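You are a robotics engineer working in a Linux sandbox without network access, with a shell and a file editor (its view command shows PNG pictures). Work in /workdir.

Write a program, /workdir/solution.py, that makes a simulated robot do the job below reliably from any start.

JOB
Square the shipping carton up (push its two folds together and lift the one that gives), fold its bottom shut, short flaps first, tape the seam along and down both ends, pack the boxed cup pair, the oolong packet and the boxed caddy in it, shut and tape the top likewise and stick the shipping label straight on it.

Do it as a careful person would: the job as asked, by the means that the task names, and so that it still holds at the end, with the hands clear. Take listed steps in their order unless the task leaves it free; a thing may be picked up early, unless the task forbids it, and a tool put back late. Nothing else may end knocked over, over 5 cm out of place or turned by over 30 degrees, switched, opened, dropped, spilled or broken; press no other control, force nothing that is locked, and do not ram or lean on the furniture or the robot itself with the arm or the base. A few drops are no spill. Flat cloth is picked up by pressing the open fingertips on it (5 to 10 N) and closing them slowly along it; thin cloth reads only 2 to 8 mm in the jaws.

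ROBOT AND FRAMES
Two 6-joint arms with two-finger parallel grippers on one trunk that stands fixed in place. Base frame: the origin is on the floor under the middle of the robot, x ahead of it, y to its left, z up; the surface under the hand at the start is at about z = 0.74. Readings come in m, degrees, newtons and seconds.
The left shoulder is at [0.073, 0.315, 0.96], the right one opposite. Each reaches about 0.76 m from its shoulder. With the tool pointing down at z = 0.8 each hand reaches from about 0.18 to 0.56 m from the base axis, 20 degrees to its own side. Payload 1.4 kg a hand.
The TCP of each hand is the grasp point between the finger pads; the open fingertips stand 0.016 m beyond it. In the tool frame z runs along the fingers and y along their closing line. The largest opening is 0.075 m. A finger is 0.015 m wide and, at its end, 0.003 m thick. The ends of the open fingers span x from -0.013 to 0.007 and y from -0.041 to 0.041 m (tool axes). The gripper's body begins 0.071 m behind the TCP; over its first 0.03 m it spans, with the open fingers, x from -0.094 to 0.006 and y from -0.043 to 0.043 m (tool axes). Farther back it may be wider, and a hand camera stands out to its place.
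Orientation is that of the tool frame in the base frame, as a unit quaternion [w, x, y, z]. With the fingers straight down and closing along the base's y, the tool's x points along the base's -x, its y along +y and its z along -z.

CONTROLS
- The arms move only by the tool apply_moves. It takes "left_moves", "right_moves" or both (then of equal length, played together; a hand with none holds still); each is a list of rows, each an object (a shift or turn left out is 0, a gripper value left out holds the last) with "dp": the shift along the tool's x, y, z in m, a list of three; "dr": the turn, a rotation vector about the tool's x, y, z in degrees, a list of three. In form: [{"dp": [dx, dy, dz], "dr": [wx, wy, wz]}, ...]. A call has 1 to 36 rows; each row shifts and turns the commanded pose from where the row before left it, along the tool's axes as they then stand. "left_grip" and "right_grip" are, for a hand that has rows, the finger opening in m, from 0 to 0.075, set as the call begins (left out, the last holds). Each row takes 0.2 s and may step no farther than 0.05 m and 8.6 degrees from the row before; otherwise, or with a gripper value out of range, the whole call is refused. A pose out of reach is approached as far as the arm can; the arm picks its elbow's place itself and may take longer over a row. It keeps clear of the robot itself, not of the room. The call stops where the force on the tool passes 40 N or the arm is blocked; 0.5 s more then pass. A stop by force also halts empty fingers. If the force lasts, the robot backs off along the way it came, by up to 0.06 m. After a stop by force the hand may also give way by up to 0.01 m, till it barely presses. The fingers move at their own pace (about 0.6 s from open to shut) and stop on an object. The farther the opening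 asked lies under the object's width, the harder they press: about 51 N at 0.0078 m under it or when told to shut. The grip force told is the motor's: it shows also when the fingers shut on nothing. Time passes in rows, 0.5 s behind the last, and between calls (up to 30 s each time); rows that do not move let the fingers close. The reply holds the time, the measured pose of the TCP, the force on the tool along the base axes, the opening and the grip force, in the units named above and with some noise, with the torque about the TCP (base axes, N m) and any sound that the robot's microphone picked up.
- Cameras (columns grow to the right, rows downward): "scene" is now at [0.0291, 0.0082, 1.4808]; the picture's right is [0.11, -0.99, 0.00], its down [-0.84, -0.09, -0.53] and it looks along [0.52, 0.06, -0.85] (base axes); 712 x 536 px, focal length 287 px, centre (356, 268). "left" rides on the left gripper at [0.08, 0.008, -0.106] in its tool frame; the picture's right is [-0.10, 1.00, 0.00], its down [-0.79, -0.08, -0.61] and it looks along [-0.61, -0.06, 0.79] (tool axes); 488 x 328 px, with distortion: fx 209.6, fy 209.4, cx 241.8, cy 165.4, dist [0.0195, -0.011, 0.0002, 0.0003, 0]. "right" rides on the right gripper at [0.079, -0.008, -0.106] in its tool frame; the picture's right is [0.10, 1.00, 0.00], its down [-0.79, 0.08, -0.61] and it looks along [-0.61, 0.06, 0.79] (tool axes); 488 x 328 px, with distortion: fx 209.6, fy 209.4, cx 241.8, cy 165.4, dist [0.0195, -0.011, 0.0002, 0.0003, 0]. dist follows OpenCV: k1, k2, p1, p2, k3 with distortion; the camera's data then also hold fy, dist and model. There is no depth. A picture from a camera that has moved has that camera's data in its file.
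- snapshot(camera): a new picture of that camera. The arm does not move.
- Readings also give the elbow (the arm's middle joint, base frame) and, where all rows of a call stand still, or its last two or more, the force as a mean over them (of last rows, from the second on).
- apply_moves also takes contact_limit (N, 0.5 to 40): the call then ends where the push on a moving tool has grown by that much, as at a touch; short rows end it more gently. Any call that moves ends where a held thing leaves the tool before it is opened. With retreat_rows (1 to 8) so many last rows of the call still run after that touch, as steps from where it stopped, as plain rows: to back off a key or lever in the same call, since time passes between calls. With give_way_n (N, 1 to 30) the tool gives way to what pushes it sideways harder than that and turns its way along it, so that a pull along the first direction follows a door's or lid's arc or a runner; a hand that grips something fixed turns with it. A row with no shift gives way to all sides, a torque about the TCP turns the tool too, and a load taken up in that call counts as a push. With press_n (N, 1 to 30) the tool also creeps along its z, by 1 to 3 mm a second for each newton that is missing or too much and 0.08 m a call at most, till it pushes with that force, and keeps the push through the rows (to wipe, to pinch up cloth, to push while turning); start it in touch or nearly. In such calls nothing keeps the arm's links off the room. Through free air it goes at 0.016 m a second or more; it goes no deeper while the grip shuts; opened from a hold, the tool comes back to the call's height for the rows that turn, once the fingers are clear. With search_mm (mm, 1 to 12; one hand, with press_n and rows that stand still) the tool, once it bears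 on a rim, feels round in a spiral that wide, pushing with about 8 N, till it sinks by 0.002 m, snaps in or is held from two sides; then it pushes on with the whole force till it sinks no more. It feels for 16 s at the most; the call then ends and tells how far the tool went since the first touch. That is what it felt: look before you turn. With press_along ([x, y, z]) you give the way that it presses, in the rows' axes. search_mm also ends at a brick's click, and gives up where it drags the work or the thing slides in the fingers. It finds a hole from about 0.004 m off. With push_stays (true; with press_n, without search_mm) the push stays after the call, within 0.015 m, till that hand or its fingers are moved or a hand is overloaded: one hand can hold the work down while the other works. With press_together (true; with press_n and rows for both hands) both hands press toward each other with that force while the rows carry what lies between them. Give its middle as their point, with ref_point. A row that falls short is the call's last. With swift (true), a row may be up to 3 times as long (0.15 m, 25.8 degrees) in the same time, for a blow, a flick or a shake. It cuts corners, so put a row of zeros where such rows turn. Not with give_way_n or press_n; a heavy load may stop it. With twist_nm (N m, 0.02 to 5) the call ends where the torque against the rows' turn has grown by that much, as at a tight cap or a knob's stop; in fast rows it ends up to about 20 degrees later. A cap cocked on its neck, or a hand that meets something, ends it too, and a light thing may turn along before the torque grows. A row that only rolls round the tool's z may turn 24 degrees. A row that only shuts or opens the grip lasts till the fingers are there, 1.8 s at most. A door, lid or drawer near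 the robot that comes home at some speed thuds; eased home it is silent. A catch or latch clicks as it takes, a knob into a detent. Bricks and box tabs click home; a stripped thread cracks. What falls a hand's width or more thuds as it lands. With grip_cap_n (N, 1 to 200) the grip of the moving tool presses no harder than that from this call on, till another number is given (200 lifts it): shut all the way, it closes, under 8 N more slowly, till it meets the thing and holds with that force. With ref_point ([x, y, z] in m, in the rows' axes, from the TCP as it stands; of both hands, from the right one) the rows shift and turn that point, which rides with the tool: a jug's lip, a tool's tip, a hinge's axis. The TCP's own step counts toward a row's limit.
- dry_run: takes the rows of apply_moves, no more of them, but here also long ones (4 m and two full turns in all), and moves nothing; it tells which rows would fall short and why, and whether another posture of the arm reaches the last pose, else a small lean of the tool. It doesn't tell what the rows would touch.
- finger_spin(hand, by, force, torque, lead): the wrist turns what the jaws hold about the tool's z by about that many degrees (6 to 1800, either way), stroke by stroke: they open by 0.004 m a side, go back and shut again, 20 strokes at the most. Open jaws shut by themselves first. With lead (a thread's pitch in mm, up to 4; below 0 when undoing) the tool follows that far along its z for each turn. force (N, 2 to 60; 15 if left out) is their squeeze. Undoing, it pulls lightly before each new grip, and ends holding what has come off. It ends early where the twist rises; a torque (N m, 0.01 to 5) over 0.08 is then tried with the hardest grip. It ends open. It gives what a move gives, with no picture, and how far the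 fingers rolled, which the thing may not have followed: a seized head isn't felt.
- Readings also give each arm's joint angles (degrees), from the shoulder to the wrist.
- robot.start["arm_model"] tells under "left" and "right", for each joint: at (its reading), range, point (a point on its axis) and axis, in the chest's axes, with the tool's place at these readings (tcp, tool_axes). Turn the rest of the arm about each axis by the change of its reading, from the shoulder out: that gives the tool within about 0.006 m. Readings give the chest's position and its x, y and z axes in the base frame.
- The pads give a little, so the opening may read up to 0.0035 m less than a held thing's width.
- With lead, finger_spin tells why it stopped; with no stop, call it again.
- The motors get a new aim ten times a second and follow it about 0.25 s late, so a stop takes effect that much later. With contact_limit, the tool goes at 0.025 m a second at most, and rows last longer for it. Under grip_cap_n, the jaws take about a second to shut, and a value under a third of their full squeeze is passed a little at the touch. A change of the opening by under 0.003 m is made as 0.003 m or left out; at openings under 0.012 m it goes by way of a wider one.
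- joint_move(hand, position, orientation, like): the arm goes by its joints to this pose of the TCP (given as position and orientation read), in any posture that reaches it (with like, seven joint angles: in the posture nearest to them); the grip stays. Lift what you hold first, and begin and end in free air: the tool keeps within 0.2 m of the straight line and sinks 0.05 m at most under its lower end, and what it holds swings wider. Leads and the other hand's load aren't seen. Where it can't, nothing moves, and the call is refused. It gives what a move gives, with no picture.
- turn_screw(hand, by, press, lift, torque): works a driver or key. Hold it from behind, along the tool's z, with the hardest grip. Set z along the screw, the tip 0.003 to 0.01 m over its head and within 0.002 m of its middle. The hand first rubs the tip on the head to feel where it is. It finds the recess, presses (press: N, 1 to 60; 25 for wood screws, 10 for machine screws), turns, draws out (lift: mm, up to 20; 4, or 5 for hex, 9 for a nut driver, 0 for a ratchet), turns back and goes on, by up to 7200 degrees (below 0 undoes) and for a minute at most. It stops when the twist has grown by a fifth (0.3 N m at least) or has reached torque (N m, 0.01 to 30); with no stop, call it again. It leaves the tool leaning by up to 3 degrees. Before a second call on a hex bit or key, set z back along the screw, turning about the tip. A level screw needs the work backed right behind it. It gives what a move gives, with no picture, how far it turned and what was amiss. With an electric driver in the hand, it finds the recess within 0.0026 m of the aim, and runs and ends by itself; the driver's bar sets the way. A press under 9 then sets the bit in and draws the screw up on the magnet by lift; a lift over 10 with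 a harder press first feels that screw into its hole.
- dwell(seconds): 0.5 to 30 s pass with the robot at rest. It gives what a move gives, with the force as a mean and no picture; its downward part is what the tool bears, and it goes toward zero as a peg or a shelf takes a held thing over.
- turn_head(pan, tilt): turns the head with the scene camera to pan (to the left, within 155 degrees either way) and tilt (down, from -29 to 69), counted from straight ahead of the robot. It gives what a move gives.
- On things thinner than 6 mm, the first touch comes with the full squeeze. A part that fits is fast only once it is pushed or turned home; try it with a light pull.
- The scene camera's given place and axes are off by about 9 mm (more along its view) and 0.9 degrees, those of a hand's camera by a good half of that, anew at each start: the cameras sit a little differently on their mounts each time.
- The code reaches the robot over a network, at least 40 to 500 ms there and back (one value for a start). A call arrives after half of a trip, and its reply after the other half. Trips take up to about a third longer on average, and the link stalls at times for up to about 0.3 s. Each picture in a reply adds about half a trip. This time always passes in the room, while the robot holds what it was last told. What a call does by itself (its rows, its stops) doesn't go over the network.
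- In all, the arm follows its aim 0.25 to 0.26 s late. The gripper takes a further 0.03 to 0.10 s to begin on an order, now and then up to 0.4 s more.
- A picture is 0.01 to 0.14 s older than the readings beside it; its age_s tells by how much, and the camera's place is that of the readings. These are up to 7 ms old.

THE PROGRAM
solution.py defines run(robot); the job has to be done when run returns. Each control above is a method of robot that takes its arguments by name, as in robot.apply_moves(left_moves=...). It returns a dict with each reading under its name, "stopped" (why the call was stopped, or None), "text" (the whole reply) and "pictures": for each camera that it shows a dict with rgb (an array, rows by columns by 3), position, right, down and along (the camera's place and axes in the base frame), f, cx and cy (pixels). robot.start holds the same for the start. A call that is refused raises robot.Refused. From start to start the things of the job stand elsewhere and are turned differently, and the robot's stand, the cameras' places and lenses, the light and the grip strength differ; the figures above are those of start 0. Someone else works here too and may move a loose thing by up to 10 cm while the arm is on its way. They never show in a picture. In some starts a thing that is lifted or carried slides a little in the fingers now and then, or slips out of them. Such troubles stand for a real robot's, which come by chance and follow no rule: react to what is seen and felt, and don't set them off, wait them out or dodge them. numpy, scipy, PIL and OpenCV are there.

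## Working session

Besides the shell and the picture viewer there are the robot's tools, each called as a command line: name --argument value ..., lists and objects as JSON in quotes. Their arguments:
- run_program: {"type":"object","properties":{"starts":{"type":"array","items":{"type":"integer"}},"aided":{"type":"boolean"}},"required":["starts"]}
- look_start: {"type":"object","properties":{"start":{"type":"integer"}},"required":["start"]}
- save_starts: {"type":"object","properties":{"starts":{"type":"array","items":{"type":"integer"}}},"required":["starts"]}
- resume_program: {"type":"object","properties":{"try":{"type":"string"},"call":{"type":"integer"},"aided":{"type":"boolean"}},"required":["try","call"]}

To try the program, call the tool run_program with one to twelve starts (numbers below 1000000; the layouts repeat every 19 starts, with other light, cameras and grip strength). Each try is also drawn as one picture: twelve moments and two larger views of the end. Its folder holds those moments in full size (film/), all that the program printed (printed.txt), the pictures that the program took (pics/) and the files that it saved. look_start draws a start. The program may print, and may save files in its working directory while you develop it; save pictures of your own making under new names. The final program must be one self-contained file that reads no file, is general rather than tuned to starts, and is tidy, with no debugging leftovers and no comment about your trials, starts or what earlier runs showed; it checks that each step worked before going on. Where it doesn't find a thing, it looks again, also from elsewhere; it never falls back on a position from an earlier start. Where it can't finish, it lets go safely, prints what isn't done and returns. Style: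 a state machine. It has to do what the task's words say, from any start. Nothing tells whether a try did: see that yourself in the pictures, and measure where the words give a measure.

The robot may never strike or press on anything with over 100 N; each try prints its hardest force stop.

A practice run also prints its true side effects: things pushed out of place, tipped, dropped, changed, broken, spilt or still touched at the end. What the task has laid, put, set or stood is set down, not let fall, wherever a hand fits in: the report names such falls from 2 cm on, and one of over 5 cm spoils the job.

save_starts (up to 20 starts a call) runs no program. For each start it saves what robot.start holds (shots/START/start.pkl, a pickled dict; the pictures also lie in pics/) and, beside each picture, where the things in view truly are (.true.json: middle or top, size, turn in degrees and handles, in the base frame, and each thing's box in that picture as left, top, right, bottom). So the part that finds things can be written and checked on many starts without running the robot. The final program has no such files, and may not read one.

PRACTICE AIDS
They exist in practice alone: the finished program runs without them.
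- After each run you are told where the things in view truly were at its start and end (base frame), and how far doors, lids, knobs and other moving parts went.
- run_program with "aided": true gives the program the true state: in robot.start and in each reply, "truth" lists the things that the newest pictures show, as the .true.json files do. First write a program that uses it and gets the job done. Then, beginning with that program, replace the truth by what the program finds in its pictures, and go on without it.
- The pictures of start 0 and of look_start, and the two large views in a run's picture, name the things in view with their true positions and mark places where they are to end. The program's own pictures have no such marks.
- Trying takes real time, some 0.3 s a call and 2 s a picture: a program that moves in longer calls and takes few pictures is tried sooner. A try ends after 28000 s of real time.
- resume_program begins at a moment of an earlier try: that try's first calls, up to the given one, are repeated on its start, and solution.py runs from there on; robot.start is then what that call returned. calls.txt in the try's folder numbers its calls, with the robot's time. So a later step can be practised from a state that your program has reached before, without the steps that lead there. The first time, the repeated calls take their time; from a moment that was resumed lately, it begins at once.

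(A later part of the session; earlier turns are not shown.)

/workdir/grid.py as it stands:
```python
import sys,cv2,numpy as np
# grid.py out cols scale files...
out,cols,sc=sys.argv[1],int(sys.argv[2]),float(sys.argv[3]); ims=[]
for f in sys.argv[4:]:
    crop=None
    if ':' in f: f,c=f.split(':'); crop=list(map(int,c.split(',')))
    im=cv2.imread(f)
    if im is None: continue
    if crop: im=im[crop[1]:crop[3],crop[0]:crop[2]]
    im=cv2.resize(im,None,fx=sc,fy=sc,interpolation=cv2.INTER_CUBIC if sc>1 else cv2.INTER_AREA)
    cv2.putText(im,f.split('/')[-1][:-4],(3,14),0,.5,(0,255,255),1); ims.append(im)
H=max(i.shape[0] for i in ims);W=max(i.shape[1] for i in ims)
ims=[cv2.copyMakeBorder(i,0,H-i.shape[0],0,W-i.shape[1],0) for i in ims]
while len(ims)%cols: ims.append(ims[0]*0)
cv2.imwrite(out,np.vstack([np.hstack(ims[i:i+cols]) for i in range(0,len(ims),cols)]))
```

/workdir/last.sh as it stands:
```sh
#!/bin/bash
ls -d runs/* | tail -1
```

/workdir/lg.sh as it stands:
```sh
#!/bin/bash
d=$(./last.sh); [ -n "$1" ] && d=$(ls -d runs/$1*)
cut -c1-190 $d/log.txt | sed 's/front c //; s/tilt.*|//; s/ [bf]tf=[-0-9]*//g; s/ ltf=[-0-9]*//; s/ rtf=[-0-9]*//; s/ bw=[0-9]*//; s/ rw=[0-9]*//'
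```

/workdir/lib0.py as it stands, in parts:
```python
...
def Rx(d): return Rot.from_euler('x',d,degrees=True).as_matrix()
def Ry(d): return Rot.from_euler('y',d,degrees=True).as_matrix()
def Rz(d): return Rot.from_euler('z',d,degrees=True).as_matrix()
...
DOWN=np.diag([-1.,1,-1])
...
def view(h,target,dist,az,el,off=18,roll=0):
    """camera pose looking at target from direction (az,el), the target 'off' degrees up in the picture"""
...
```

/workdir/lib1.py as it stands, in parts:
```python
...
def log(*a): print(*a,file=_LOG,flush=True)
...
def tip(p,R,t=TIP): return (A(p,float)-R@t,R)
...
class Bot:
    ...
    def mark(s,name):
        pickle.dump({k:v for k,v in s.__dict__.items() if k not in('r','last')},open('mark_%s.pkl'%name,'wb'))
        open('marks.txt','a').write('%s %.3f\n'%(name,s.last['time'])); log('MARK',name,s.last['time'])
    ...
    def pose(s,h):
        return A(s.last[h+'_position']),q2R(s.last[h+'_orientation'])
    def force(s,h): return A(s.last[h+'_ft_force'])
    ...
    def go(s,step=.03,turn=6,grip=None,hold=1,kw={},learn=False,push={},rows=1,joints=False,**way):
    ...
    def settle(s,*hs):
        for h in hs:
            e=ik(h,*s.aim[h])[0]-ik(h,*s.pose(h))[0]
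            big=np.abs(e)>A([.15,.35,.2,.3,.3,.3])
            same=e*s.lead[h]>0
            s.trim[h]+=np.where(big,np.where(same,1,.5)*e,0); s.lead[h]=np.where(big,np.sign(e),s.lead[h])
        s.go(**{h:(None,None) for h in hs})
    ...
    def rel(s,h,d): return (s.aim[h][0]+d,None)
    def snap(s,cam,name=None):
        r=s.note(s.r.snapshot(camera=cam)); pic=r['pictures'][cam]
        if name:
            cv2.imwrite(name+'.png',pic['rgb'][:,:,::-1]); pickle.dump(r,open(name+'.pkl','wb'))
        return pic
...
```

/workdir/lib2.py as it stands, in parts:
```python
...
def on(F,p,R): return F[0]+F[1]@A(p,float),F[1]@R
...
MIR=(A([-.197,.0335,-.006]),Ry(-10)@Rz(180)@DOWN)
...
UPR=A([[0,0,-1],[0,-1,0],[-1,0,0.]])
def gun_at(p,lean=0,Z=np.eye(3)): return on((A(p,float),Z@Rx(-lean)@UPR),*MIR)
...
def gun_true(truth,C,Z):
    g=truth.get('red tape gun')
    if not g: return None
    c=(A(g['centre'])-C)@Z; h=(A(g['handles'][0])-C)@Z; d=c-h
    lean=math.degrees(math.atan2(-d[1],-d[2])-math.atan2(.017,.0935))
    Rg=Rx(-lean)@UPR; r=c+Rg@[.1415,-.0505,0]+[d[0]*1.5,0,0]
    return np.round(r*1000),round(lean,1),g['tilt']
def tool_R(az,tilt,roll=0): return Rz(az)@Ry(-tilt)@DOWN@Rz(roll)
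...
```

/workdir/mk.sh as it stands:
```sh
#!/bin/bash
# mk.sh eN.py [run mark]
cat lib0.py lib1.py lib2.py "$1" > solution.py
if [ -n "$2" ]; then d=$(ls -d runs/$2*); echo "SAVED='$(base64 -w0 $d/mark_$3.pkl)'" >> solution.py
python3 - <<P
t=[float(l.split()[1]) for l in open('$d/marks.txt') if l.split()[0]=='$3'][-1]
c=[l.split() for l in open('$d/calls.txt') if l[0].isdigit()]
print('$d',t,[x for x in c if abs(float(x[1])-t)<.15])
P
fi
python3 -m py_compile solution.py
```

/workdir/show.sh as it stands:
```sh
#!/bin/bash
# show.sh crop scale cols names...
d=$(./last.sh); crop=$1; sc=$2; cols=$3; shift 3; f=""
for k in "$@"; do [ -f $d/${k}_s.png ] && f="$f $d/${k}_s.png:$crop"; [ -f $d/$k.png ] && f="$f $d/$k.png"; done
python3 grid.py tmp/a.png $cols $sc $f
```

```bash
cd /workdir && rm -f tmp/a.png; ./lg.sh | cut -c1-130| tail -50; ./show.sh 230,130,560,380 1.3 3 t0 t1 t2 bridge a;  tail -3 $(./last.sh)/calls.txt
```

```text
   CARTON None [0.413, 0.013, 0.859] yaw -105.0  bbf=50 fbf=52 lbf=88 lw=92 rbf=88
t162.6 l [0.4404 0.1155 0.8677] e [ 4 -1  5] [-0.2 -1.8  0.1] F [-2.6  3.7  0.9] w 0.0361
t162.6 r [ 0.5269 -0.1262  0.8581] e [-1  0 -5] [-0.2  0.4  0.2] F [ 4.2 -4.3 -1.7] w 0.0361
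   CARTON t0 [0.415, 0.015, 0.86] yaw -106.0  bbf=50 fbf=52 lbf=88 lw=92 rbf=88
t164.2 l [0.3822 0.1125 0.8703] e [2 0 7] [-0.7 -1.5  0.1] F [ 1.5  3.8 -1. ] w 0.0361
t164.2 r [ 0.5009 -0.1178  0.8572] e [-1 -1 -6] [-0.2  1.2  0.4] F [ 5.1 -5.4 -1.1] w 0.0357
t166.0 l [0.3273 0.1066 0.8743] e [ 3  1 11] [-1.3 -1.6  0.8] F [ 0.6  4.1 -1.8] w 0.0361
t166.0 r [ 0.4774 -0.1069  0.8587] e [ 2 -1 -4] [-0.3  0.3  0.1] F [ 4.5 -5.  -1. ] w 0.0357
   CARTON t1 [0.333, 0.003, 0.861] yaw -89.0  bbf=50 fbf=52 lbf=88 lw=92 rbf=88
   CARTON t2 [0.332, 0.0, 0.859] yaw -87.0  bbf=50 fbf=52 lbf=88 lw=92 rbf=88
MARK z 170.5
   CARTON None [0.332, 0.0, 0.859] yaw -87.0  bbf=50 fbf=52 lbf=88 lw=92 rbf=88
t180.0 l [0.4793 0.1139 0.8598] e [ 5  1 -3] [ 0.2 -1.   0.2] F [ 6.   5.  -1.8] w 0.0357
t180.0 r [ 0.3351 -0.1084  0.86  ] e [ 1 -2 -3] [-0.5  0.4 -0.6] F [-4.1 -4.8 -0.1] w 0.0361
   CARTON t0 [0.329, -0.005, 0.859] yaw -87.0  bbf=48 fbf=50 lbf=87 lw=89 rbf=86
t181.5 l [0.4459 0.1173 0.8587] e [ 2 -1 -4] [-0.4 -0.2 -0.3] F [ 3.4  2.4 -1.6] w 0.0361
t181.5 r [ 0.3707 -0.1268  0.8687] e [9 2 6] [ 0.2 -2.1 -0.6] F [-2.8 -2.4  2.1] w 0.0361
t182.8 l [0.4096 0.1103 0.8655] e [-2 -6  3] [-0.7 -0.4 -1.6] F [ 2.2  2.8 -1. ] w 0.0361
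t182.8 r [ 0.4026 -0.1383  0.8687] e [10  5  6] [ 1.2 -2.2 -0. ] F [-2.6 -0.6  0.9] w 0.0361
t184.0 l [0.3747 0.0998 0.8715] e [-3 -6  9] [-1.5 -1.  -3.3] F [ 2.3  2.5 -1.4] w 0.0361
t184.0 r [ 0.4303 -0.1436  0.8652] e [6 6 2] [ 1.4 -0.9 -1. ] F [-2.2 -0.7  0.7] w 0.0361
t185.6 l [0.348  0.081  0.8763] e [ 2 -7 13] [-1.4 -1.8 -2.5] F [ 1.2  2.1 -1.2] w 0.0361
t185.6 r [ 0.453  -0.1441  0.8641] e [-1  4  1] [ 1.3  0.2 -0.1] F [-1.3 -0.3  0. ] w 0.0361
   CARTON t1 [0.366, -0.09, 0.86] yaw -30.0  bbf=48 fbf=50 lbf=88 lw=87 rbf=88
   CARTON t2 [0.366, -0.089, 0.859] yaw -31.0  bbf=48 fbf=50 lbf=88 lw=87 rbf=88
MARK a 189.9
    red tape gun {'centre': [0.422, -0.293, 0.769], 'size': [0.307, 0.125, 0.058], 'yaw': -2.0, 'tilt': 0, 'foot_top_z': [0.74, 0.
    red tape gun {'centre': [0.402, -0.282, 0.769], 'size': [0.307, 0.125, 0.058], 'yaw': -57.0, 'tilt': 0, 'foot_top_z': [0.74, 0
   CARTON None [0.366, -0.089, 0.859] yaw -31.0  bbf=48 fbf=50 lbf=88 lw=87 rbf=88
t238.1 l [ 0.347  -0.0052  0.9925] e [  2 -12   4] [-2.4  0.  -1. ] F [-1.5  3.3 -2. ] w 0.0699
t239.0 l [0.3484 0.0064 0.9912] e [3 0 2] [-0.  -0.4  0.5] F [ 2.5 -1.8  0.8] w 0.0699
t241.0 l [0.3455 0.013  0.9475] e [0 6 2] [ 1.7 -0.2  0.4] F [-0.6  1.2  5.2] w 0.0699
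t242.4 l [0.3458 0.0116 0.9297] e [ 0  5 -2] [ 1.5 -0.2  0.2] F [ 0.5  0.3 10.3] w 0.0498
t243.8 l [0.3423 0.013  0.9228] e [-3  6  3] [1.8 0.3 0. ] F [-2.5  2.2 21.6] w 0.035
   CARTON bridge [0.368, -0.083, 0.859] yaw -32.0  bbf=88 fbf=90 lbf=90 lw=87 rbf=90
   CARTON None [0.368, -0.083, 0.859] yaw -32.0  bbf=88 fbf=90 lbf=90 lw=87 rbf=90
t246.1 r [ 0.5401 -0.0982  1.0573] e [-2  1  0] [-0.   0.3  0. ] F [-3.4 -0.2 -6.4] w 0.0217
t247.1 r [ 0.5416 -0.1006  1.0584] e [ 0 -1  1] [-0.2  0.1 -0.1] F [-2.7 -1.  -4.7] w 0.0217
   CARTON a [0.368, -0.083, 0.859] yaw -32.0  bbf=88 fbf=90 lbf=90 lw=87 rbf=90
MARK b 247.1
197 247.1 s apply_moves
198 247.1 s snapshot
199 247.2 s snapshot
```

View /workdir/tmp/a.png

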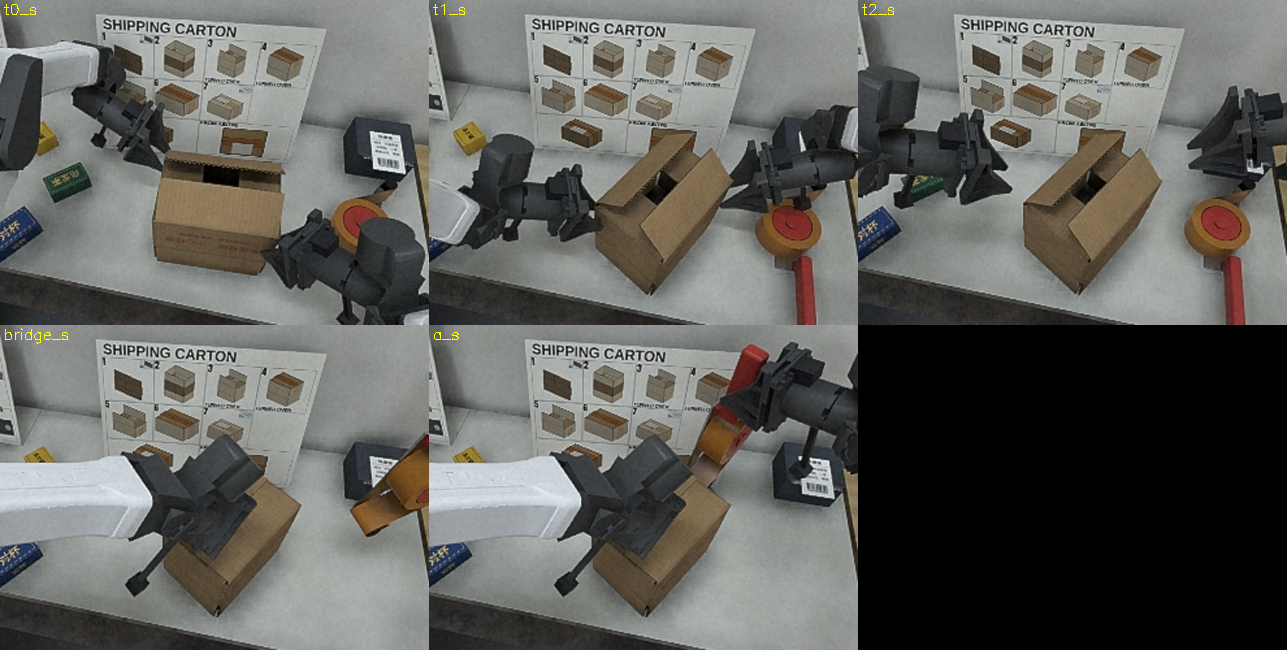

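```bash
cd /workdir && cat > e29.py <<'E'
def run(robot):
    b=Bot(robot); C,Z=b.v['CZ']; W=4.
    b.at['right']=MIR[1].T@(-MIR[0])
    G=lambda u,z,lean=0: gun_at(C+Z@[0,u,z],lean,Z)
    def pf(Fu,Fz): return {'right':Z@[0,Fu,W-Fz]}
    def tr(n,*a):
        b.truth={}; b.snap('scene',n+'_s'); p,R=b.pose('right'); r=(p+R@b.at['right']-C)@Z
        t=b.truth.get('shipping carton inside',{}); log('    ',n,'read',np.round(r*1000),'true',gun_true(b.truth,C,Z),np.round(b.force('right')@Z,1),t.get('top'),t.get('yaw'))
    b.quiet=True
    b.go(step=.006,right=G(-.1145,-.055,0)); b.go(rows=3,hold=2,right=(None,None),push=pf(5,0)); tr('a')
    b.go(step=.006,right=G(-.1145,-.018,0),push=pf(4.5,0)); tr('b')
    b.go(step=.005,right=G(-.1145,.003,0),push=pf(2.5,0)); tr('c')
    b.go(step=.005,right=[G(-.11,.016,0),G(-.09,.022,0)],push=pf(0,0)); tr('d')
    b.go(rows=3,right=G(-.088,.0175,0),push=pf(0,7)); tr('e')
    b.go(step=.008,right=G(-.015,.0175,5),push=pf(0,8)); tr('f'); b.mark('a')
    H=lambda z: tip(C+Z@[.054,.0,z],Z@tool_R(-143,55))
    b.go(step=.01,left=b.rel('left',Z@[0,.02,.025]),push={'left':[0,0,0]})
    b.go(joints=True,grip={'left':0},left=[(b.aim['left'][0]+Z@[.05,0,0],H(0)[1]),H(.03)]); b.settle('left')
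    b.go(step=.008,left=H(.006)); b.go(rows=3,left=H(.006),push={'left':[0,0,-13]}); tr('g'); b.mark('b')
    b.go(step=.008,right=G(.08,.0175,42),push=pf(0,7)); tr('h')
    b.go(step=.005,right=G(.105,.0175,48),push=pf(0,3)); tr('i'); b.mark('c')
    b.go(step=.005,right=[G(.12,.014,50),G(.128,-.002,52)],push=pf(0,0)); tr('j')
    b.go(rows=3,right=G(.1145,-.008,54),push=pf(-4,0)); tr('k')
    b.go(step=.006,right=G(.1145,-.058,54),push=pf(-4.5,0)); tr('l'); b.mark('d')
    for l in(45,37,30,24):
        r=b.go(turn=3,right=G(.1145,-.058,l),push=pf(-3,0)); tr('m%d'%l)
        if 'snap' in r['text']: break
    b.go(step=.01,right=[G(.15,-.05,l),G(.16,.05,20)],push=pf(0,0)); tr('n')
    b.go(step=.01,left=H(.05),push={'left':[0,0,0]})
    b.go(right=gun_at([.36,-.28,.93],0,Rz(30)))
    b.go(joints=True,left=([.33,.25,1.0],DOWN)); tr('o'); b.mark('e')
E
./mk.sh e29.py 047 b; python3 mock.py runs/047_start2/mark_b.pkl 2>&1 | tail -3
```

```text
runs/047_start2 247.1 [['197', '247.1', 's', 'apply_moves'], ['198', '247.1', 's', 'snapshot'], ['199', '247.2', 's', 'snapshot']]
mock ok 26 calls 43 s
```

resume_program --try "047_start2" --call 199 --aided true

```text
start 2: the program ran to its end; ended at 305 s after 39 calls; force stops 0; side effects: pc gun is still touched; picture: runs/048_start2/film.png
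truly, at the start (base frame, m): shipping carton middle [0.451, 0.109, 0.742], turned -90.0 degrees; boxed cup pair middle [0.312, 0.384, 0.759], turned -35.0 degrees; shipping carton inside top [0.408, 0.109, 0.813], turned -90.0 degrees; oolong packet middle [0.453, 0.318, 0.757], turned 132.0 degrees; boxed caddy middle [0.554, 0.417, 0.76], turned -129.0 degrees; shipping label middle [0.628, -0.335, 0.815], turned -90.0 degrees; shipping carton back bottom flap middle [0.366, -0.03, 0.751], turned to 0.0 degrees (shut 90.0, open 0.0); millstone lid middle [0.345, 0.51, 0.752], turned 90.0 degrees; shipping carton back wall middle [0.45, -0.031, 0.751], turned to 178.0 degrees (shut 90.0, open 0.0); shipping carton front bottom flap middle [0.367, 0.109, 0.742], turned to 0.0 degrees (shut 90.0, open 0.0); millstone bowl middle [0.475, 0.524, 0.771], turned -30.0 degrees; shipping carton left bottom flap middle [0.371, 0.14, 0.748], turned to 0.0 degrees (shut 90.0, open 0.0); shipping carton left wall middle [0.451, 0.139, 0.748], turned to 2.0 degrees (shut 90.0, open 0.0); infuser basket middle [0.335, 0.6, 0.758], turned 90.0 degrees; shipping carton back top flap middle [0.534, -0.031, 0.751], turned to 0.0 degrees (shut 90.0, open 0.0); shipping carton left top flap middle [0.531, 0.139, 0.748], turned to 0.0 degrees (shut 90.0, open 0.0)
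truly, at the end (base frame, m): shipping carton middle [0.493, -0.274, 0.852], turned 21.0 degrees; boxed cup pair middle [0.312, 0.384, 0.759], turned -35.0 degrees; shipping carton inside top [0.473, -0.224, 0.915], turned 21.0 degrees; oolong packet middle [0.453, 0.318, 0.757], turned 132.0 degrees; shipping label middle [0.628, -0.335, 0.815], turned -90.0 degrees; red tape gun middle [0.394, -0.318, 1.076], turned 35.0 degrees; shipping carton back bottom flap middle [0.461, -0.193, 0.958], turned to 49.1 degrees (shut 90.0, open 0.0); shipping carton left bottom flap middle [0.411, -0.248, 0.919], turned to 87.2 degrees (shut 90.0, open 0.0); shipping carton front bottom flap middle [0.49, -0.267, 0.925], turned to 59.6 degrees (shut 90.0, open 0.0); shipping carton left wall middle [0.373, -0.247, 0.875], turned to 90.5 degrees (shut 90.0, open 0.0); shipping carton right bottom flap middle [0.535, -0.202, 0.918], turned to 87.8 degrees (shut 90.0, open 0.0); shipping carton back wall middle [0.443, -0.148, 0.899], turned to 89.5 degrees (shut 90.0, open 0.0); shipping carton left top flap middle [0.364, -0.222, 0.8], turned to 0.9 degrees (shut 90.0, open 0.0); millstone lid middle [0.345, 0.51, 0.752], turned 90.0 degrees; shipping carton back top flap middle [0.434, -0.123, 0.819], turned to 0.7 degrees (shut 90.0, open 0.0); millstone bowl middle [0.475, 0.524, 0.771], turned -30.0 degrees
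truly, parts that move: shipping carton back bottom flap turns from 90 (shut) to 0 (open) degrees: 0 at the start, 0 to 90.3 on the way, 49.1 at the end; shipping carton back wall turns from 90 (shut) to 0 (open) degrees: 178 at the start, 87.4 to 178 on the way, 89.5 at the end; shipping carton front bottom flap turns from 90 (shut) to 0 (open) degrees: 0 at the start, 0 to 90.4 on the way, 59.6 at the end; shipping carton left bottom flap turns from 90 (shut) to 0 (open) degrees: 0 at the start, 0 to 90 on the way, 87.2 at the end; shipping carton left wall turns from 90 (shut) to 0 (open) degrees: 2 at the start, 2 to 92.6 on the way, 90.5 at the end; shipping carton back top flap turns from 90 (shut) to 0 (open) degrees: 0 at the start, 0 to 0.7 on the way, 0.7 at the end; shipping carton left top flap turns from 90 (shut) to 0 (open) degrees: 0 at the start, 0 to 1 on the way, 0.9 at the end; shipping carton right bottom flap turns from 90 (shut) to 0 (open) degrees: 88.6 at the start, 86.8 to 90 on the way, 87.8 at the end
```

```bash
cd /workdir && rm -f tmp/a.png; ./lg.sh | cut -c1-150| tail -50; ./show.sh 230,130,560,380 1.3 3 f g i l n o;  tail -3 $(./last.sh)/calls.txt
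```

```text
     a read [   1. -116.  -53.] true (array([  23., -120.,  -53.]), 1.2, 96) [-0.4 -6.  -1.4] [0.405, -0.023, 0.901] -32.0
     b read [  -1. -115.  -27.] true (array([  18., -121.,  -29.]), 0.8, 94) [-0.2 -5.8 -6.5] [0.405, -0.023, 0.901] -32.0
     c read [  -1. -117.   -5.] true (array([  17., -120.,   -8.]), 0.3, 94) [ 0.1 -3.4 -6.5] [0.405, -0.023, 0.901] -32.0
     d read [  1. -89.  21.] true (array([ 20., -88.,  19.]), -1.0, 95) [ 2.6 -3.3 -2.9] [0.405, -0.023, 0.901] -32.0
     e read [ -2. -88.  17.] true (array([ 19., -88.,  18.]), -0.3, 95) [ 1.4 -2.8  3.4] [0.405, -0.023, 0.901] -32.0
     f read [  0. -21.  17.] true (array([ 20., -22.,  17.]), 5.8, 96) [ 0.9 -2.   4.5] [0.405, -0.023, 0.901] -32.0
MARK a 262.1
     g read [  1. -20.  17.] true (array([ 21., -20.,  17.]), 5.8, 96) [ 2.1 -1.6  3.9] [0.404, -0.022, 0.901] -33.0
MARK b 271.5
     h read [-2. 69. 17.] true (array([13., 68., 18.]), 44.7, 93) [-1.  -0.9  2.4] [0.404, -0.022, 0.901] -33.0
     i read [-3. 94. 17.] true (array([14., 95., 18.]), 51.1, 92) [-3.1 -1.4 -1.3] [0.404, -0.022, 0.901] -33.0
MARK c 280.7
     j read [ -0. 123.  -0.] true (array([ 16., 124.,  -2.]), 53.6, 93) [ 0.4 -0.  -1.8] [0.404, -0.021, 0.901] -33.0
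     k read [ -2. 107.  -5.] true (array([ 14., 113.,  -7.]), 56.1, 93) [ 1.   5.1 -3.1] [0.406, -0.023, 0.901] -33.0
  >> heard: rip
     l read [ -4. 103. -53.] true (array([ 14., 109., -56.]), 56.7, 92) [-0.1  4.9 -2.2] [0.413, -0.027, 0.901] -33.0
MARK d 287.8
     m45 read [ -0. 102. -51.] true (array([ 15., 107., -53.]), 47.6, 94) [ 3.1  3.7 -3.8] [0.416, -0.029, 0.901] -33.0
  >> heard: snap
     m37 read [  1. 103. -50.] true (array([ 17., 109., -52.]), 39.5, 95) [-0.9  2.2 -5.6] [0.416, -0.029, 0.901] -33.0
     n read [  5. 160.  52.] true (array([ 22., 166.,  49.]), 20.2, 96) [ 0.6  0.5 -5.8] [0.416, -0.029, 0.901] -33.0
     o read [-239. -101.   31.] true (array([-255., -100.,   30.]), 1.4, 96) [-0.1  1.1 -4.4] [0.473, -0.224, 0.915] 21.0
MARK e 304.9
236 300.7 s apply_moves
237 304.9 s apply_moves
238 305.0 s snapshot
```

View /workdir/tmp/a.png

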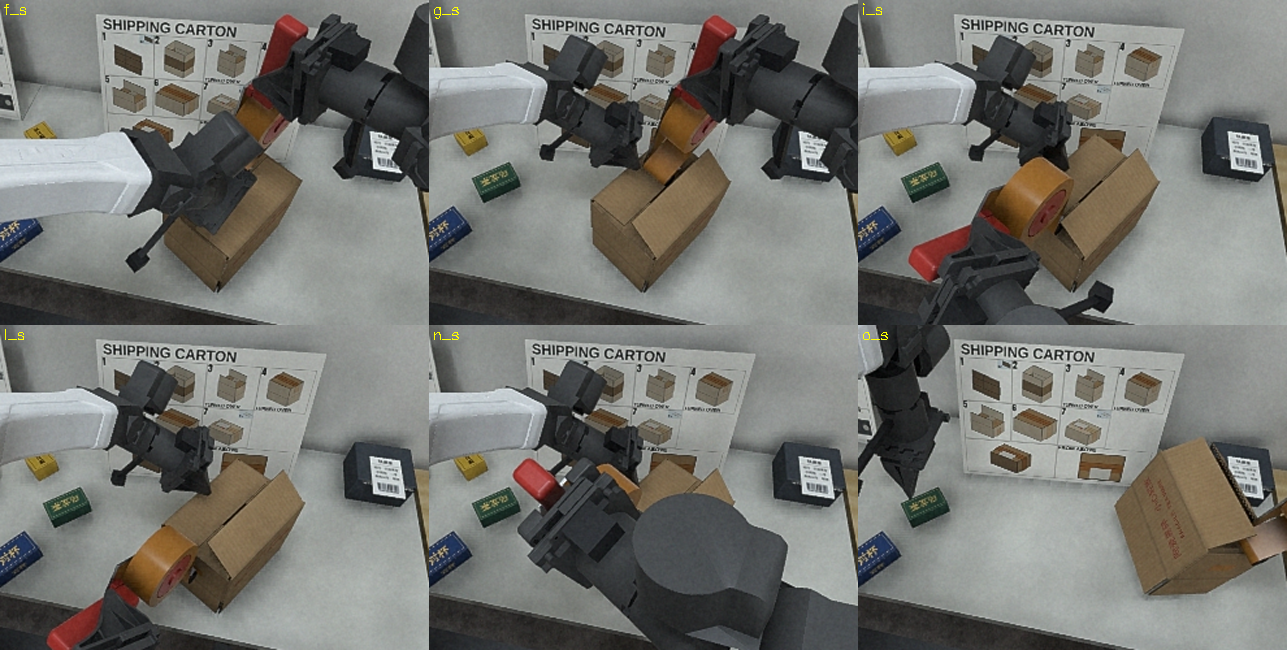

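```bash
cd /workdir && cat > e30.py <<'E'
def run(robot):
    b=Bot(robot); C,Z=b.v['CZ']; W=4.
    b.at['right']=MIR[1].T@(-MIR[0])
    def G(u,z,lean=0,v=0,tl=0,tw=0): return on((C+Z@[v,u,z],Z@Rz(tw)@Ry(tl)@Rx(-lean)@UPR),*MIR)
    def pf(Fu,Fz): return {'right':Z@[0,Fu,W-Fz]}
    def tr(n,*a):
        b.truth={}; b.snap('scene',n+'_s'); p,R=b.pose('right'); r=(p+R@b.at['right']-C)@Z
        t=b.truth.get('shipping carton inside',{}); log('    ',n,a,'read',np.round(r*1000),'true',gun_true(b.truth,C,Z),np.round(b.force('right')@Z,1),t.get('top'),t.get('yaw'))
    b.quiet=True
    b.go(step=.01,right=[G(-.13,.035),G(-.085,.035)])
    for k in((0,0,6),(0,0,-6),(0,-.02,0),(0,0,3),(0,-.02,3),(0,-.02,6)):
        k=(0,k[1],k[2])
        b.go(step=.01,right=G(-.085,.03,*k)); b.go(rows=3,right=G(-.085,.0175,*k),push=pf(0,7)); tr('a',k)
        r=b.go(step=.008,right=G(-.025,.0175,*k)); tr('b')
        if 'rip' in r['text']: break
        b.go(rows=3,right=G(-.025,.03,*k),push=pf(0,0))
E
./mk.sh e30.py 047 b; python3 mock.py runs/047_start2/mark_b.pkl 2>&1 | tail -3
```

```text
runs/047_start2 247.1 [['197', '247.1', 's', 'apply_moves'], ['198', '247.1', 's', 'snapshot'], ['199', '247.2', 's', 'snapshot']]
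mock ok 26 calls 32 s
```

resume_program --try "047_start2" --call 199 --aided true

```text
start 2: the program ran to its end; ended at 256 s after 6 calls; force stops 0; side effects: pc carton front bottom is still touched; pc gun is still touched; picture: runs/049_start2/film.png
truly, at the start (base frame, m): shipping carton middle [0.451, 0.109, 0.742], turned -90.0 degrees; boxed cup pair middle [0.312, 0.384, 0.759], turned -35.0 degrees; shipping carton inside top [0.408, 0.109, 0.813], turned -90.0 degrees; oolong packet middle [0.453, 0.318, 0.757], turned 132.0 degrees; boxed caddy middle [0.554, 0.417, 0.76], turned -129.0 degrees; shipping label middle [0.628, -0.335, 0.815], turned -90.0 degrees; shipping carton back bottom flap middle [0.366, -0.03, 0.751], turned to 0.0 degrees (shut 90.0, open 0.0); millstone lid middle [0.345, 0.51, 0.752], turned 90.0 degrees; shipping carton back wall middle [0.45, -0.031, 0.751], turned to 178.0 degrees (shut 90.0, open 0.0); shipping carton front bottom flap middle [0.367, 0.109, 0.742], turned to 0.0 degrees (shut 90.0, open 0.0); millstone bowl middle [0.475, 0.524, 0.771], turned -30.0 degrees; shipping carton left bottom flap middle [0.371, 0.14, 0.748], turned to 0.0 degrees (shut 90.0, open 0.0); shipping carton left wall middle [0.451, 0.139, 0.748], turned to 2.0 degrees (shut 90.0, open 0.0); infuser basket middle [0.335, 0.6, 0.758], turned 90.0 degrees; shipping carton back top flap middle [0.534, -0.031, 0.751], turned to 0.0 degrees (shut 90.0, open 0.0); shipping carton left top flap middle [0.531, 0.139, 0.748], turned to 0.0 degrees (shut 90.0, open 0.0)
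truly, at the end (base frame, m): shipping carton middle [0.367, -0.084, 0.859], turned -32.0 degrees; boxed cup pair middle [0.312, 0.384, 0.759], turned -35.0 degrees; shipping carton inside top [0.405, -0.023, 0.901], turned -32.0 degrees; boxed caddy middle [0.554, 0.417, 0.76], turned -129.0 degrees; shipping label middle [0.628, -0.335, 0.815], turned -90.0 degrees; shipping carton left bottom flap middle [0.351, 0.009, 0.903], turned to 90.0 degrees (shut 90.0, open 0.0); shipping carton left wall middle [0.321, 0.029, 0.859], turned to 87.3 degrees (shut 90.0, open 0.0); shipping carton front bottom flap middle [0.386, -0.054, 0.907], turned to 90.4 degrees (shut 90.0, open 0.0); red tape gun middle [0.485, -0.045, 1.062], turned -81.0 degrees; shipping carton back bottom flap middle [0.43, 0.004, 0.907], turned to 90.3 degrees (shut 90.0, open 0.0); shipping carton back wall middle [0.448, 0.034, 0.859], turned to 92.7 degrees (shut 90.0, open 0.0); shipping carton right bottom flap middle [0.465, -0.059, 0.903], turned to 90.0 degrees (shut 90.0, open 0.0); shipping carton left top flap middle [0.322, 0.029, 0.779], turned to 1.0 degrees (shut 90.0, open 0.0); shipping carton front top flap middle [0.367, -0.084, 0.775], turned to 0.8 degrees (shut 90.0, open 0.0); carton leaflet middle [0.656, 0.065, 0.886], turned -84.0 degrees
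truly, parts that move: shipping carton back bottom flap turns from 90 (shut) to 0 (open) degrees: 0 at the start, 0 to 90.3 on the way, 90.3 at the end; shipping carton back wall turns from 90 (shut) to 0 (open) degrees: 178 at the start, 92.7 to 178 on the way, 92.7 at the end; shipping carton front bottom flap turns from 90 (shut) to 0 (open) degrees: 0 at the start, 0 to 90.4 on the way, 90.4 at the end; shipping carton left bottom flap turns from 90 (shut) to 0 (open) degrees: 0 at the start, 0 to 90 on the way, 90 at the end; shipping carton left wall turns from 90 (shut) to 0 (open) degrees: 2 at the start, 2 to 87.3 on the way, 87.3 at the end; shipping carton back top flap turns from 90 (shut) to 0 (open) degrees: 0 at the start, 0 to 0 on the way, 0 at the end; shipping carton left top flap turns from 90 (shut) to 0 (open) degrees: 0 at the start, 0 to 1 on the way, 1 at the end; shipping carton right bottom flap turns from 90 (shut) to 0 (open) degrees: 90 at the start, 90 to 90 on the way, 90 at the end
```

```bash
cd /workdir && ./lg.sh | cut -c1-150| tail -50
```

```text
     a ((0, 0, 6),) read [ -1. -86.  19.] true (array([ 19., -84.,  18.]), -0.3, 89) [ 0.8 -2.1  4.8] [0.405, -0.023, 0.901] -32.0
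     b () read [  2. -31.  19.] true (array([ 19., -30.,  17.]), 0.4, 90) [ 1.7 -1.9  3.6] [0.405, -0.023, 0.901] -32.0
```

```bash
cd /workdir && sed -i "s/if 'rip' in r\['text'\]/if 'heard' in r['text']/; s/for k in((0,0,6).*/for k in((0,-.02,-4),(0,-.005,6),(0,-.02,0),(0,-.01,6),(0,-.02,3),(0,-.02,6)):/" e30.py && ./mk.sh e30.py 047 b
```

```text
runs/047_start2 247.1 [['197', '247.1', 's', 'apply_moves'], ['198', '247.1', 's', 'snapshot'], ['199', '247.2', 's', 'snapshot']]
```

resume_program --try "047_start2" --call 199 --aided true

```text
start 2: the program ran to its end; ended at 257 s after 6 calls; force stops 0; side effects: pc carton back bottom is still touched; pc carton front bottom is still touched; pc gun is still touched; picture: runs/050_start2/film.png
truly, at the start (base frame, m): shipping carton middle [0.451, 0.109, 0.742], turned -90.0 degrees; boxed cup pair middle [0.312, 0.384, 0.759], turned -35.0 degrees; shipping carton inside top [0.408, 0.109, 0.813], turned -90.0 degrees; oolong packet middle [0.453, 0.318, 0.757], turned 132.0 degrees; boxed caddy middle [0.554, 0.417, 0.76], turned -129.0 degrees; shipping label middle [0.628, -0.335, 0.815], turned -90.0 degrees; shipping carton back bottom flap middle [0.366, -0.03, 0.751], turned to 0.0 degrees (shut 90.0, open 0.0); millstone lid middle [0.345, 0.51, 0.752], turned 90.0 degrees; shipping carton back wall middle [0.45, -0.031, 0.751], turned to 178.0 degrees (shut 90.0, open 0.0); shipping carton front bottom flap middle [0.367, 0.109, 0.742], turned to 0.0 degrees (shut 90.0, open 0.0); millstone bowl middle [0.475, 0.524, 0.771], turned -30.0 degrees; shipping carton left bottom flap middle [0.371, 0.14, 0.748], turned to 0.0 degrees (shut 90.0, open 0.0); shipping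 carton left wall middle [0.451, 0.139, 0.748], turned to 2.0 degrees (shut 90.0, open 0.0); infuser basket middle [0.335, 0.6, 0.758], turned 90.0 degrees; shipping carton back top flap middle [0.534, -0.031, 0.751], turned to 0.0 degrees (shut 90.0, open 0.0); shipping carton left top flap middle [0.531, 0.139, 0.748], turned to 0.0 degrees (shut 90.0, open 0.0)
truly, at the end (base frame, m): shipping carton middle [0.367, -0.084, 0.859], turned -32.0 degrees; boxed cup pair middle [0.312, 0.384, 0.759], turned -35.0 degrees; shipping carton inside top [0.405, -0.023, 0.901], turned -32.0 degrees; boxed caddy middle [0.554, 0.417, 0.76], turned -129.0 degrees; shipping label middle [0.628, -0.335, 0.815], turned -90.0 degrees; shipping carton left bottom flap middle [0.351, 0.009, 0.903], turned to 90.0 degrees (shut 90.0, open 0.0); shipping carton left wall middle [0.321, 0.029, 0.859], turned to 87.3 degrees (shut 90.0, open 0.0); shipping carton front bottom flap middle [0.386, -0.054, 0.907], turned to 90.4 degrees (shut 90.0, open 0.0); red tape gun middle [0.461, -0.083, 1.062], turned 58.0 degrees; shipping carton back bottom flap middle [0.43, 0.004, 0.908], turned to 88.8 degrees (shut 90.0, open 0.0); shipping carton back wall middle [0.449, 0.034, 0.859], turned to 92.7 degrees (shut 90.0, open 0.0); shipping carton left top flap middle [0.322, 0.029, 0.779], turned to 1.0 degrees (shut 90.0, open 0.0); shipping carton front top flap middle [0.367, -0.084, 0.775], turned to 0.7 degrees (shut 90.0, open 0.0); carton leaflet middle [0.656, 0.065, 0.886], turned -84.0 degrees
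truly, parts that move: shipping carton back bottom flap turns from 90 (shut) to 0 (open) degrees: 0 at the start, 0 to 88.8 on the way, 88.8 at the end; shipping carton back wall turns from 90 (shut) to 0 (open) degrees: 178 at the start, 92.7 to 178 on the way, 92.7 at the end; shipping carton front bottom flap turns from 90 (shut) to 0 (open) degrees: 0 at the start, 0 to 90.4 on the way, 90.4 at the end; shipping carton left bottom flap turns from 90 (shut) to 0 (open) degrees: 0 at the start, 0 to 90 on the way, 90 at the end; shipping carton left wall turns from 90 (shut) to 0 (open) degrees: 2 at the start, 2 to 87.3 on the way, 87.3 at the end; shipping carton back top flap turns from 90 (shut) to 0 (open) degrees: 0 at the start, 0 to 0 on the way, 0 at the end; shipping carton left top flap turns from 90 (shut) to 0 (open) degrees: 0 at the start, 0 to 1 on the way, 1 at the end; shipping carton right bottom flap turns from 90 (shut) to 0 (open) degrees: 90 at the start, 90 to 90 on the way, 90 at the end
```

```bash
cd /workdir && ./lg.sh | cut -c1-150| tail -50
```

```text
  >> heard: rip
     a ((0, -0.02, -4),) read [-23. -76.  15.] true (array([  0., -73.,  17.]), -2.1, 99) [-0.4 -0.1  5.3] [0.405, -0.023, 0.901] -32.0
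  >> heard: rip, rip
     b () read [-20. -30.  16.] true (array([ -0., -28.,  18.]), -0.1, 100) [ 1.1 -3.2  2.7] [0.405, -0.023, 0.901] -32.0
```

```bash
cd /workdir && sed -i "s/G=lambda u,z,lean=0: gun_at(C+Z@\[0,u,z\],lean,Z)/G=lambda u,z,lean=0: gun_at(C+Z@[-.017,u,z],lean,Z)/; s/b.go(right=gun_at(\[.36,-.28,.93\],0,Rz(30)))/b.go(right=[G(.15,.08,10),gun_at([.36,-.28,.99],0,Rz(30))])/" e29.py && cat >> e29.py <<'E'
    b.go(joints=True,left=view('left',C+Z@[0,.1,-.02],.2,150,25,18,0)); b.snap('left','l')
E
./mk.sh e29.py 047 b;  python3 mock.py runs/047_start2/mark_b.pkl 2>&1 | tail -3
```

```text
runs/047_start2 247.1 [['197', '247.1', 's', 'apply_moves'], ['198', '247.1', 's', 'snapshot'], ['199', '247.2', 's', 'snapshot']]
mock ok 27 calls 46 s
```

resume_program --try "047_start2" --call 199 --aided true

```text
start 2: the program ran to its end; ended at 309 s after 41 calls; force stops 0; side effects: pc gun is still touched; picture: runs/051_start2/film.png
truly, at the start (base frame, m): shipping carton middle [0.451, 0.109, 0.742], turned -90.0 degrees; boxed cup pair middle [0.312, 0.384, 0.759], turned -35.0 degrees; shipping carton inside top [0.408, 0.109, 0.813], turned -90.0 degrees; oolong packet middle [0.453, 0.318, 0.757], turned 132.0 degrees; boxed caddy middle [0.554, 0.417, 0.76], turned -129.0 degrees; shipping label middle [0.628, -0.335, 0.815], turned -90.0 degrees; shipping carton back bottom flap middle [0.366, -0.03, 0.751], turned to 0.0 degrees (shut 90.0, open 0.0); millstone lid middle [0.345, 0.51, 0.752], turned 90.0 degrees; shipping carton back wall middle [0.45, -0.031, 0.751], turned to 178.0 degrees (shut 90.0, open 0.0); shipping carton front bottom flap middle [0.367, 0.109, 0.742], turned to 0.0 degrees (shut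 90.0, open 0.0); millstone bowl middle [0.475, 0.524, 0.771], turned -30.0 degrees; shipping carton left bottom flap middle [0.371, 0.14, 0.748], turned to 0.0 degrees (shut 90.0, open 0.0); shipping carton left wall middle [0.451, 0.139, 0.748], turned to 2.0 degrees (shut 90.0, open 0.0); infuser basket middle [0.335, 0.6, 0.758], turned 90.0 degrees; shipping carton back top flap middle [0.534, -0.031, 0.751], turned to 0.0 degrees (shut 90.0, open 0.0); shipping carton left top flap middle [0.531, 0.139, 0.748], turned to 0.0 degrees (shut 90.0, open 0.0)
truly, at the end (base frame, m): shipping carton middle [0.367, -0.084, 0.859], turned -32.0 degrees; shipping carton inside top [0.405, -0.023, 0.901], turned -32.0 degrees; oolong packet middle [0.453, 0.318, 0.757], turned 132.0 degrees; boxed caddy middle [0.554, 0.417, 0.76], turned -129.0 degrees; shipping label middle [0.628, -0.335, 0.815], turned -90.0 degrees; red tape gun middle [0.389, -0.319, 1.122], turned 59.0 degrees; shipping carton left bottom flap middle [0.351, 0.009, 0.903], turned to 89.9 degrees (shut 90.0, open 0.0); shipping carton left wall middle [0.321, 0.029, 0.859], turned to 87.3 degrees (shut 90.0, open 0.0); shipping carton front bottom flap middle [0.386, -0.054, 0.907], turned to 90.2 degrees (shut 90.0, open 0.0); shipping carton back bottom flap middle [0.429, 0.004, 0.908], turned to 89.3 degrees (shut 90.0, open 0.0); shipping carton left top flap middle [0.322, 0.029, 0.779], turned to 0.9 degrees (shut 90.0, open 0.0); shipping carton back wall middle [0.448, 0.034, 0.859], turned to 92.7 degrees (shut 90.0, open 0.0); shipping carton front top flap middle [0.367, -0.084, 0.775], turned to 0.8 degrees (shut 90.0, open 0.0); shipping carton back top flap middle [0.448, 0.034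, 0.775], turned to 1.2 degrees (shut 90.0, open 0.0); carton leaflet middle [0.656, 0.065, 0.886], turned -84.0 degrees
truly, parts that move: shipping carton back bottom flap turns from 90 (shut) to 0 (open) degrees: 0 at the start, 0 to 89.3 on the way, 89.3 at the end; shipping carton back wall turns from 90 (shut) to 0 (open) degrees: 178 at the start, 92.7 to 178 on the way, 92.7 at the end; shipping carton front bottom flap turns from 90 (shut) to 0 (open) degrees: 0 at the start, 0 to 90.4 on the way, 90.2 at the end; shipping carton left bottom flap turns from 90 (shut) to 0 (open) degrees: 0 at the start, 0 to 90 on the way, 89.9 at the end; shipping carton left wall turns from 90 (shut) to 0 (open) degrees: 2 at the start, 2 to 87.3 on the way, 87.3 at the end; shipping carton back top flap turns from 90 (shut) to 0 (open) degrees: 0 at the start, 0 to 1.2 on the way, 1.2 at the end; shipping carton left top flap turns from 90 (shut) to 0 (open) degrees: 0 at the start, 0 to 1 on the way, 0.9 at the end; shipping carton right bottom flap turns from 90 (shut) to 0 (open) degrees: 90 at the start, 90 to 90 on the way, 90 at the end
```

```bash
cd /workdir && rm -f tmp/a.png; ./lg.sh | cut -c1-150| tail -50; ./show.sh 300,180,500,360 2 3 i o l;  tail -3 $(./last.sh)/calls.txt
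```

```text
     a read [ -18. -115.  -57.] true (array([   1., -118.,  -59.]), -0.1, 95) [ 2.  -8.1 -3.4] [0.405, -0.023, 0.901] -32.0
  >> heard: rip
     b read [ -21. -115.  -26.] true (array([  -2., -118.,  -28.]), -0.6, 94) [ 0.1 -5.4 -6.8] [0.405, -0.023, 0.901] -32.0
     c read [ -21. -116.   -5.] true (array([  -2., -118.,   -8.]), -0.5, 94) [ 1.2 -3.5 -7.1] [0.405, -0.023, 0.901] -32.0
     d read [-18. -86.  20.] true (array([  1., -85.,  19.]), -1.4, 95) [ 2.3 -2.  -2.9] [0.405, -0.023, 0.901] -32.0
  >> heard: rip
     e read [-19. -86.  17.] true (array([  0., -85.,  17.]), -1.0, 95) [ 0.3 -2.8  3.9] [0.405, -0.023, 0.901] -32.0
  >> heard: rip, rip
     f read [-17. -22.  17.] true (array([  3., -23.,  18.]), 6.0, 96) [ 1.4 -1.9  3.1] [0.405, -0.023, 0.901] -32.0
MARK a 262.2
     g read [-17. -22.  17.] true (array([  1., -22.,  18.]), 6.3, 96) [ 0.9 -1.3  3.7] [0.405, -0.023, 0.901] -32.0
MARK b 271.6
  >> heard: rip, rip, rip, rip
     h read [-17.  72.  17.] true (array([-1., 72., 18.]), 44.1, 94) [-0.3 -1.4  2.5] [0.405, -0.023, 0.901] -32.0
  >> heard: rip
     i read [-21.  93.  18.] true (array([-7., 94., 18.]), 51.4, 92) [-2.1 -2.  -1.1] [0.405, -0.023, 0.901] -32.0
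MARK c 280.8
     j read [-17. 123.  -1.] true (array([ -0., 123.,  -2.]), 54.1, 93) [ 0.3  0.3 -2.5] [0.405, -0.023, 0.901] -32.0
     k read [-20. 108.  -6.] true (array([ -3., 114.,  -9.]), 55.6, 93) [-0.4  4.7 -2. ] [0.405, -0.023, 0.901] -32.0
  >> heard: rip
     l read [-18. 108. -55.] true (array([ -1., 114., -58.]), 56.0, 93) [-1.   4.6 -1.9] [0.405, -0.023, 0.901] -32.0
MARK d 287.8
     m45 read [-15. 108. -50.] true (array([  0., 113., -52.]), 46.4, 95) [ 1.7  3.9 -4.1] [0.405, -0.023, 0.901] -32.0
  >> heard: snap
     m37 read [-14. 110. -51.] true (array([  1., 115., -52.]), 38.4, 95) [ 0.2  3.7 -4.2] [0.405, -0.023, 0.901] -32.0
     n read [-11. 161.  51.] true (array([  6., 167.,  48.]), 20.3, 96) [ 0.3  1.  -5.1] [0.405, -0.023, 0.901] -32.0
     o read [-243.  -91.   79.] true (array([-263.,  -89.,   78.]), -1.3, 94) [ 1.2  0.7 -6.4] [0.405, -0.023, 0.901] -32.0
MARK e 305.3
238 305.4 s snapshot
239 308.4 s apply_moves
240 308.5 s snapshot
```

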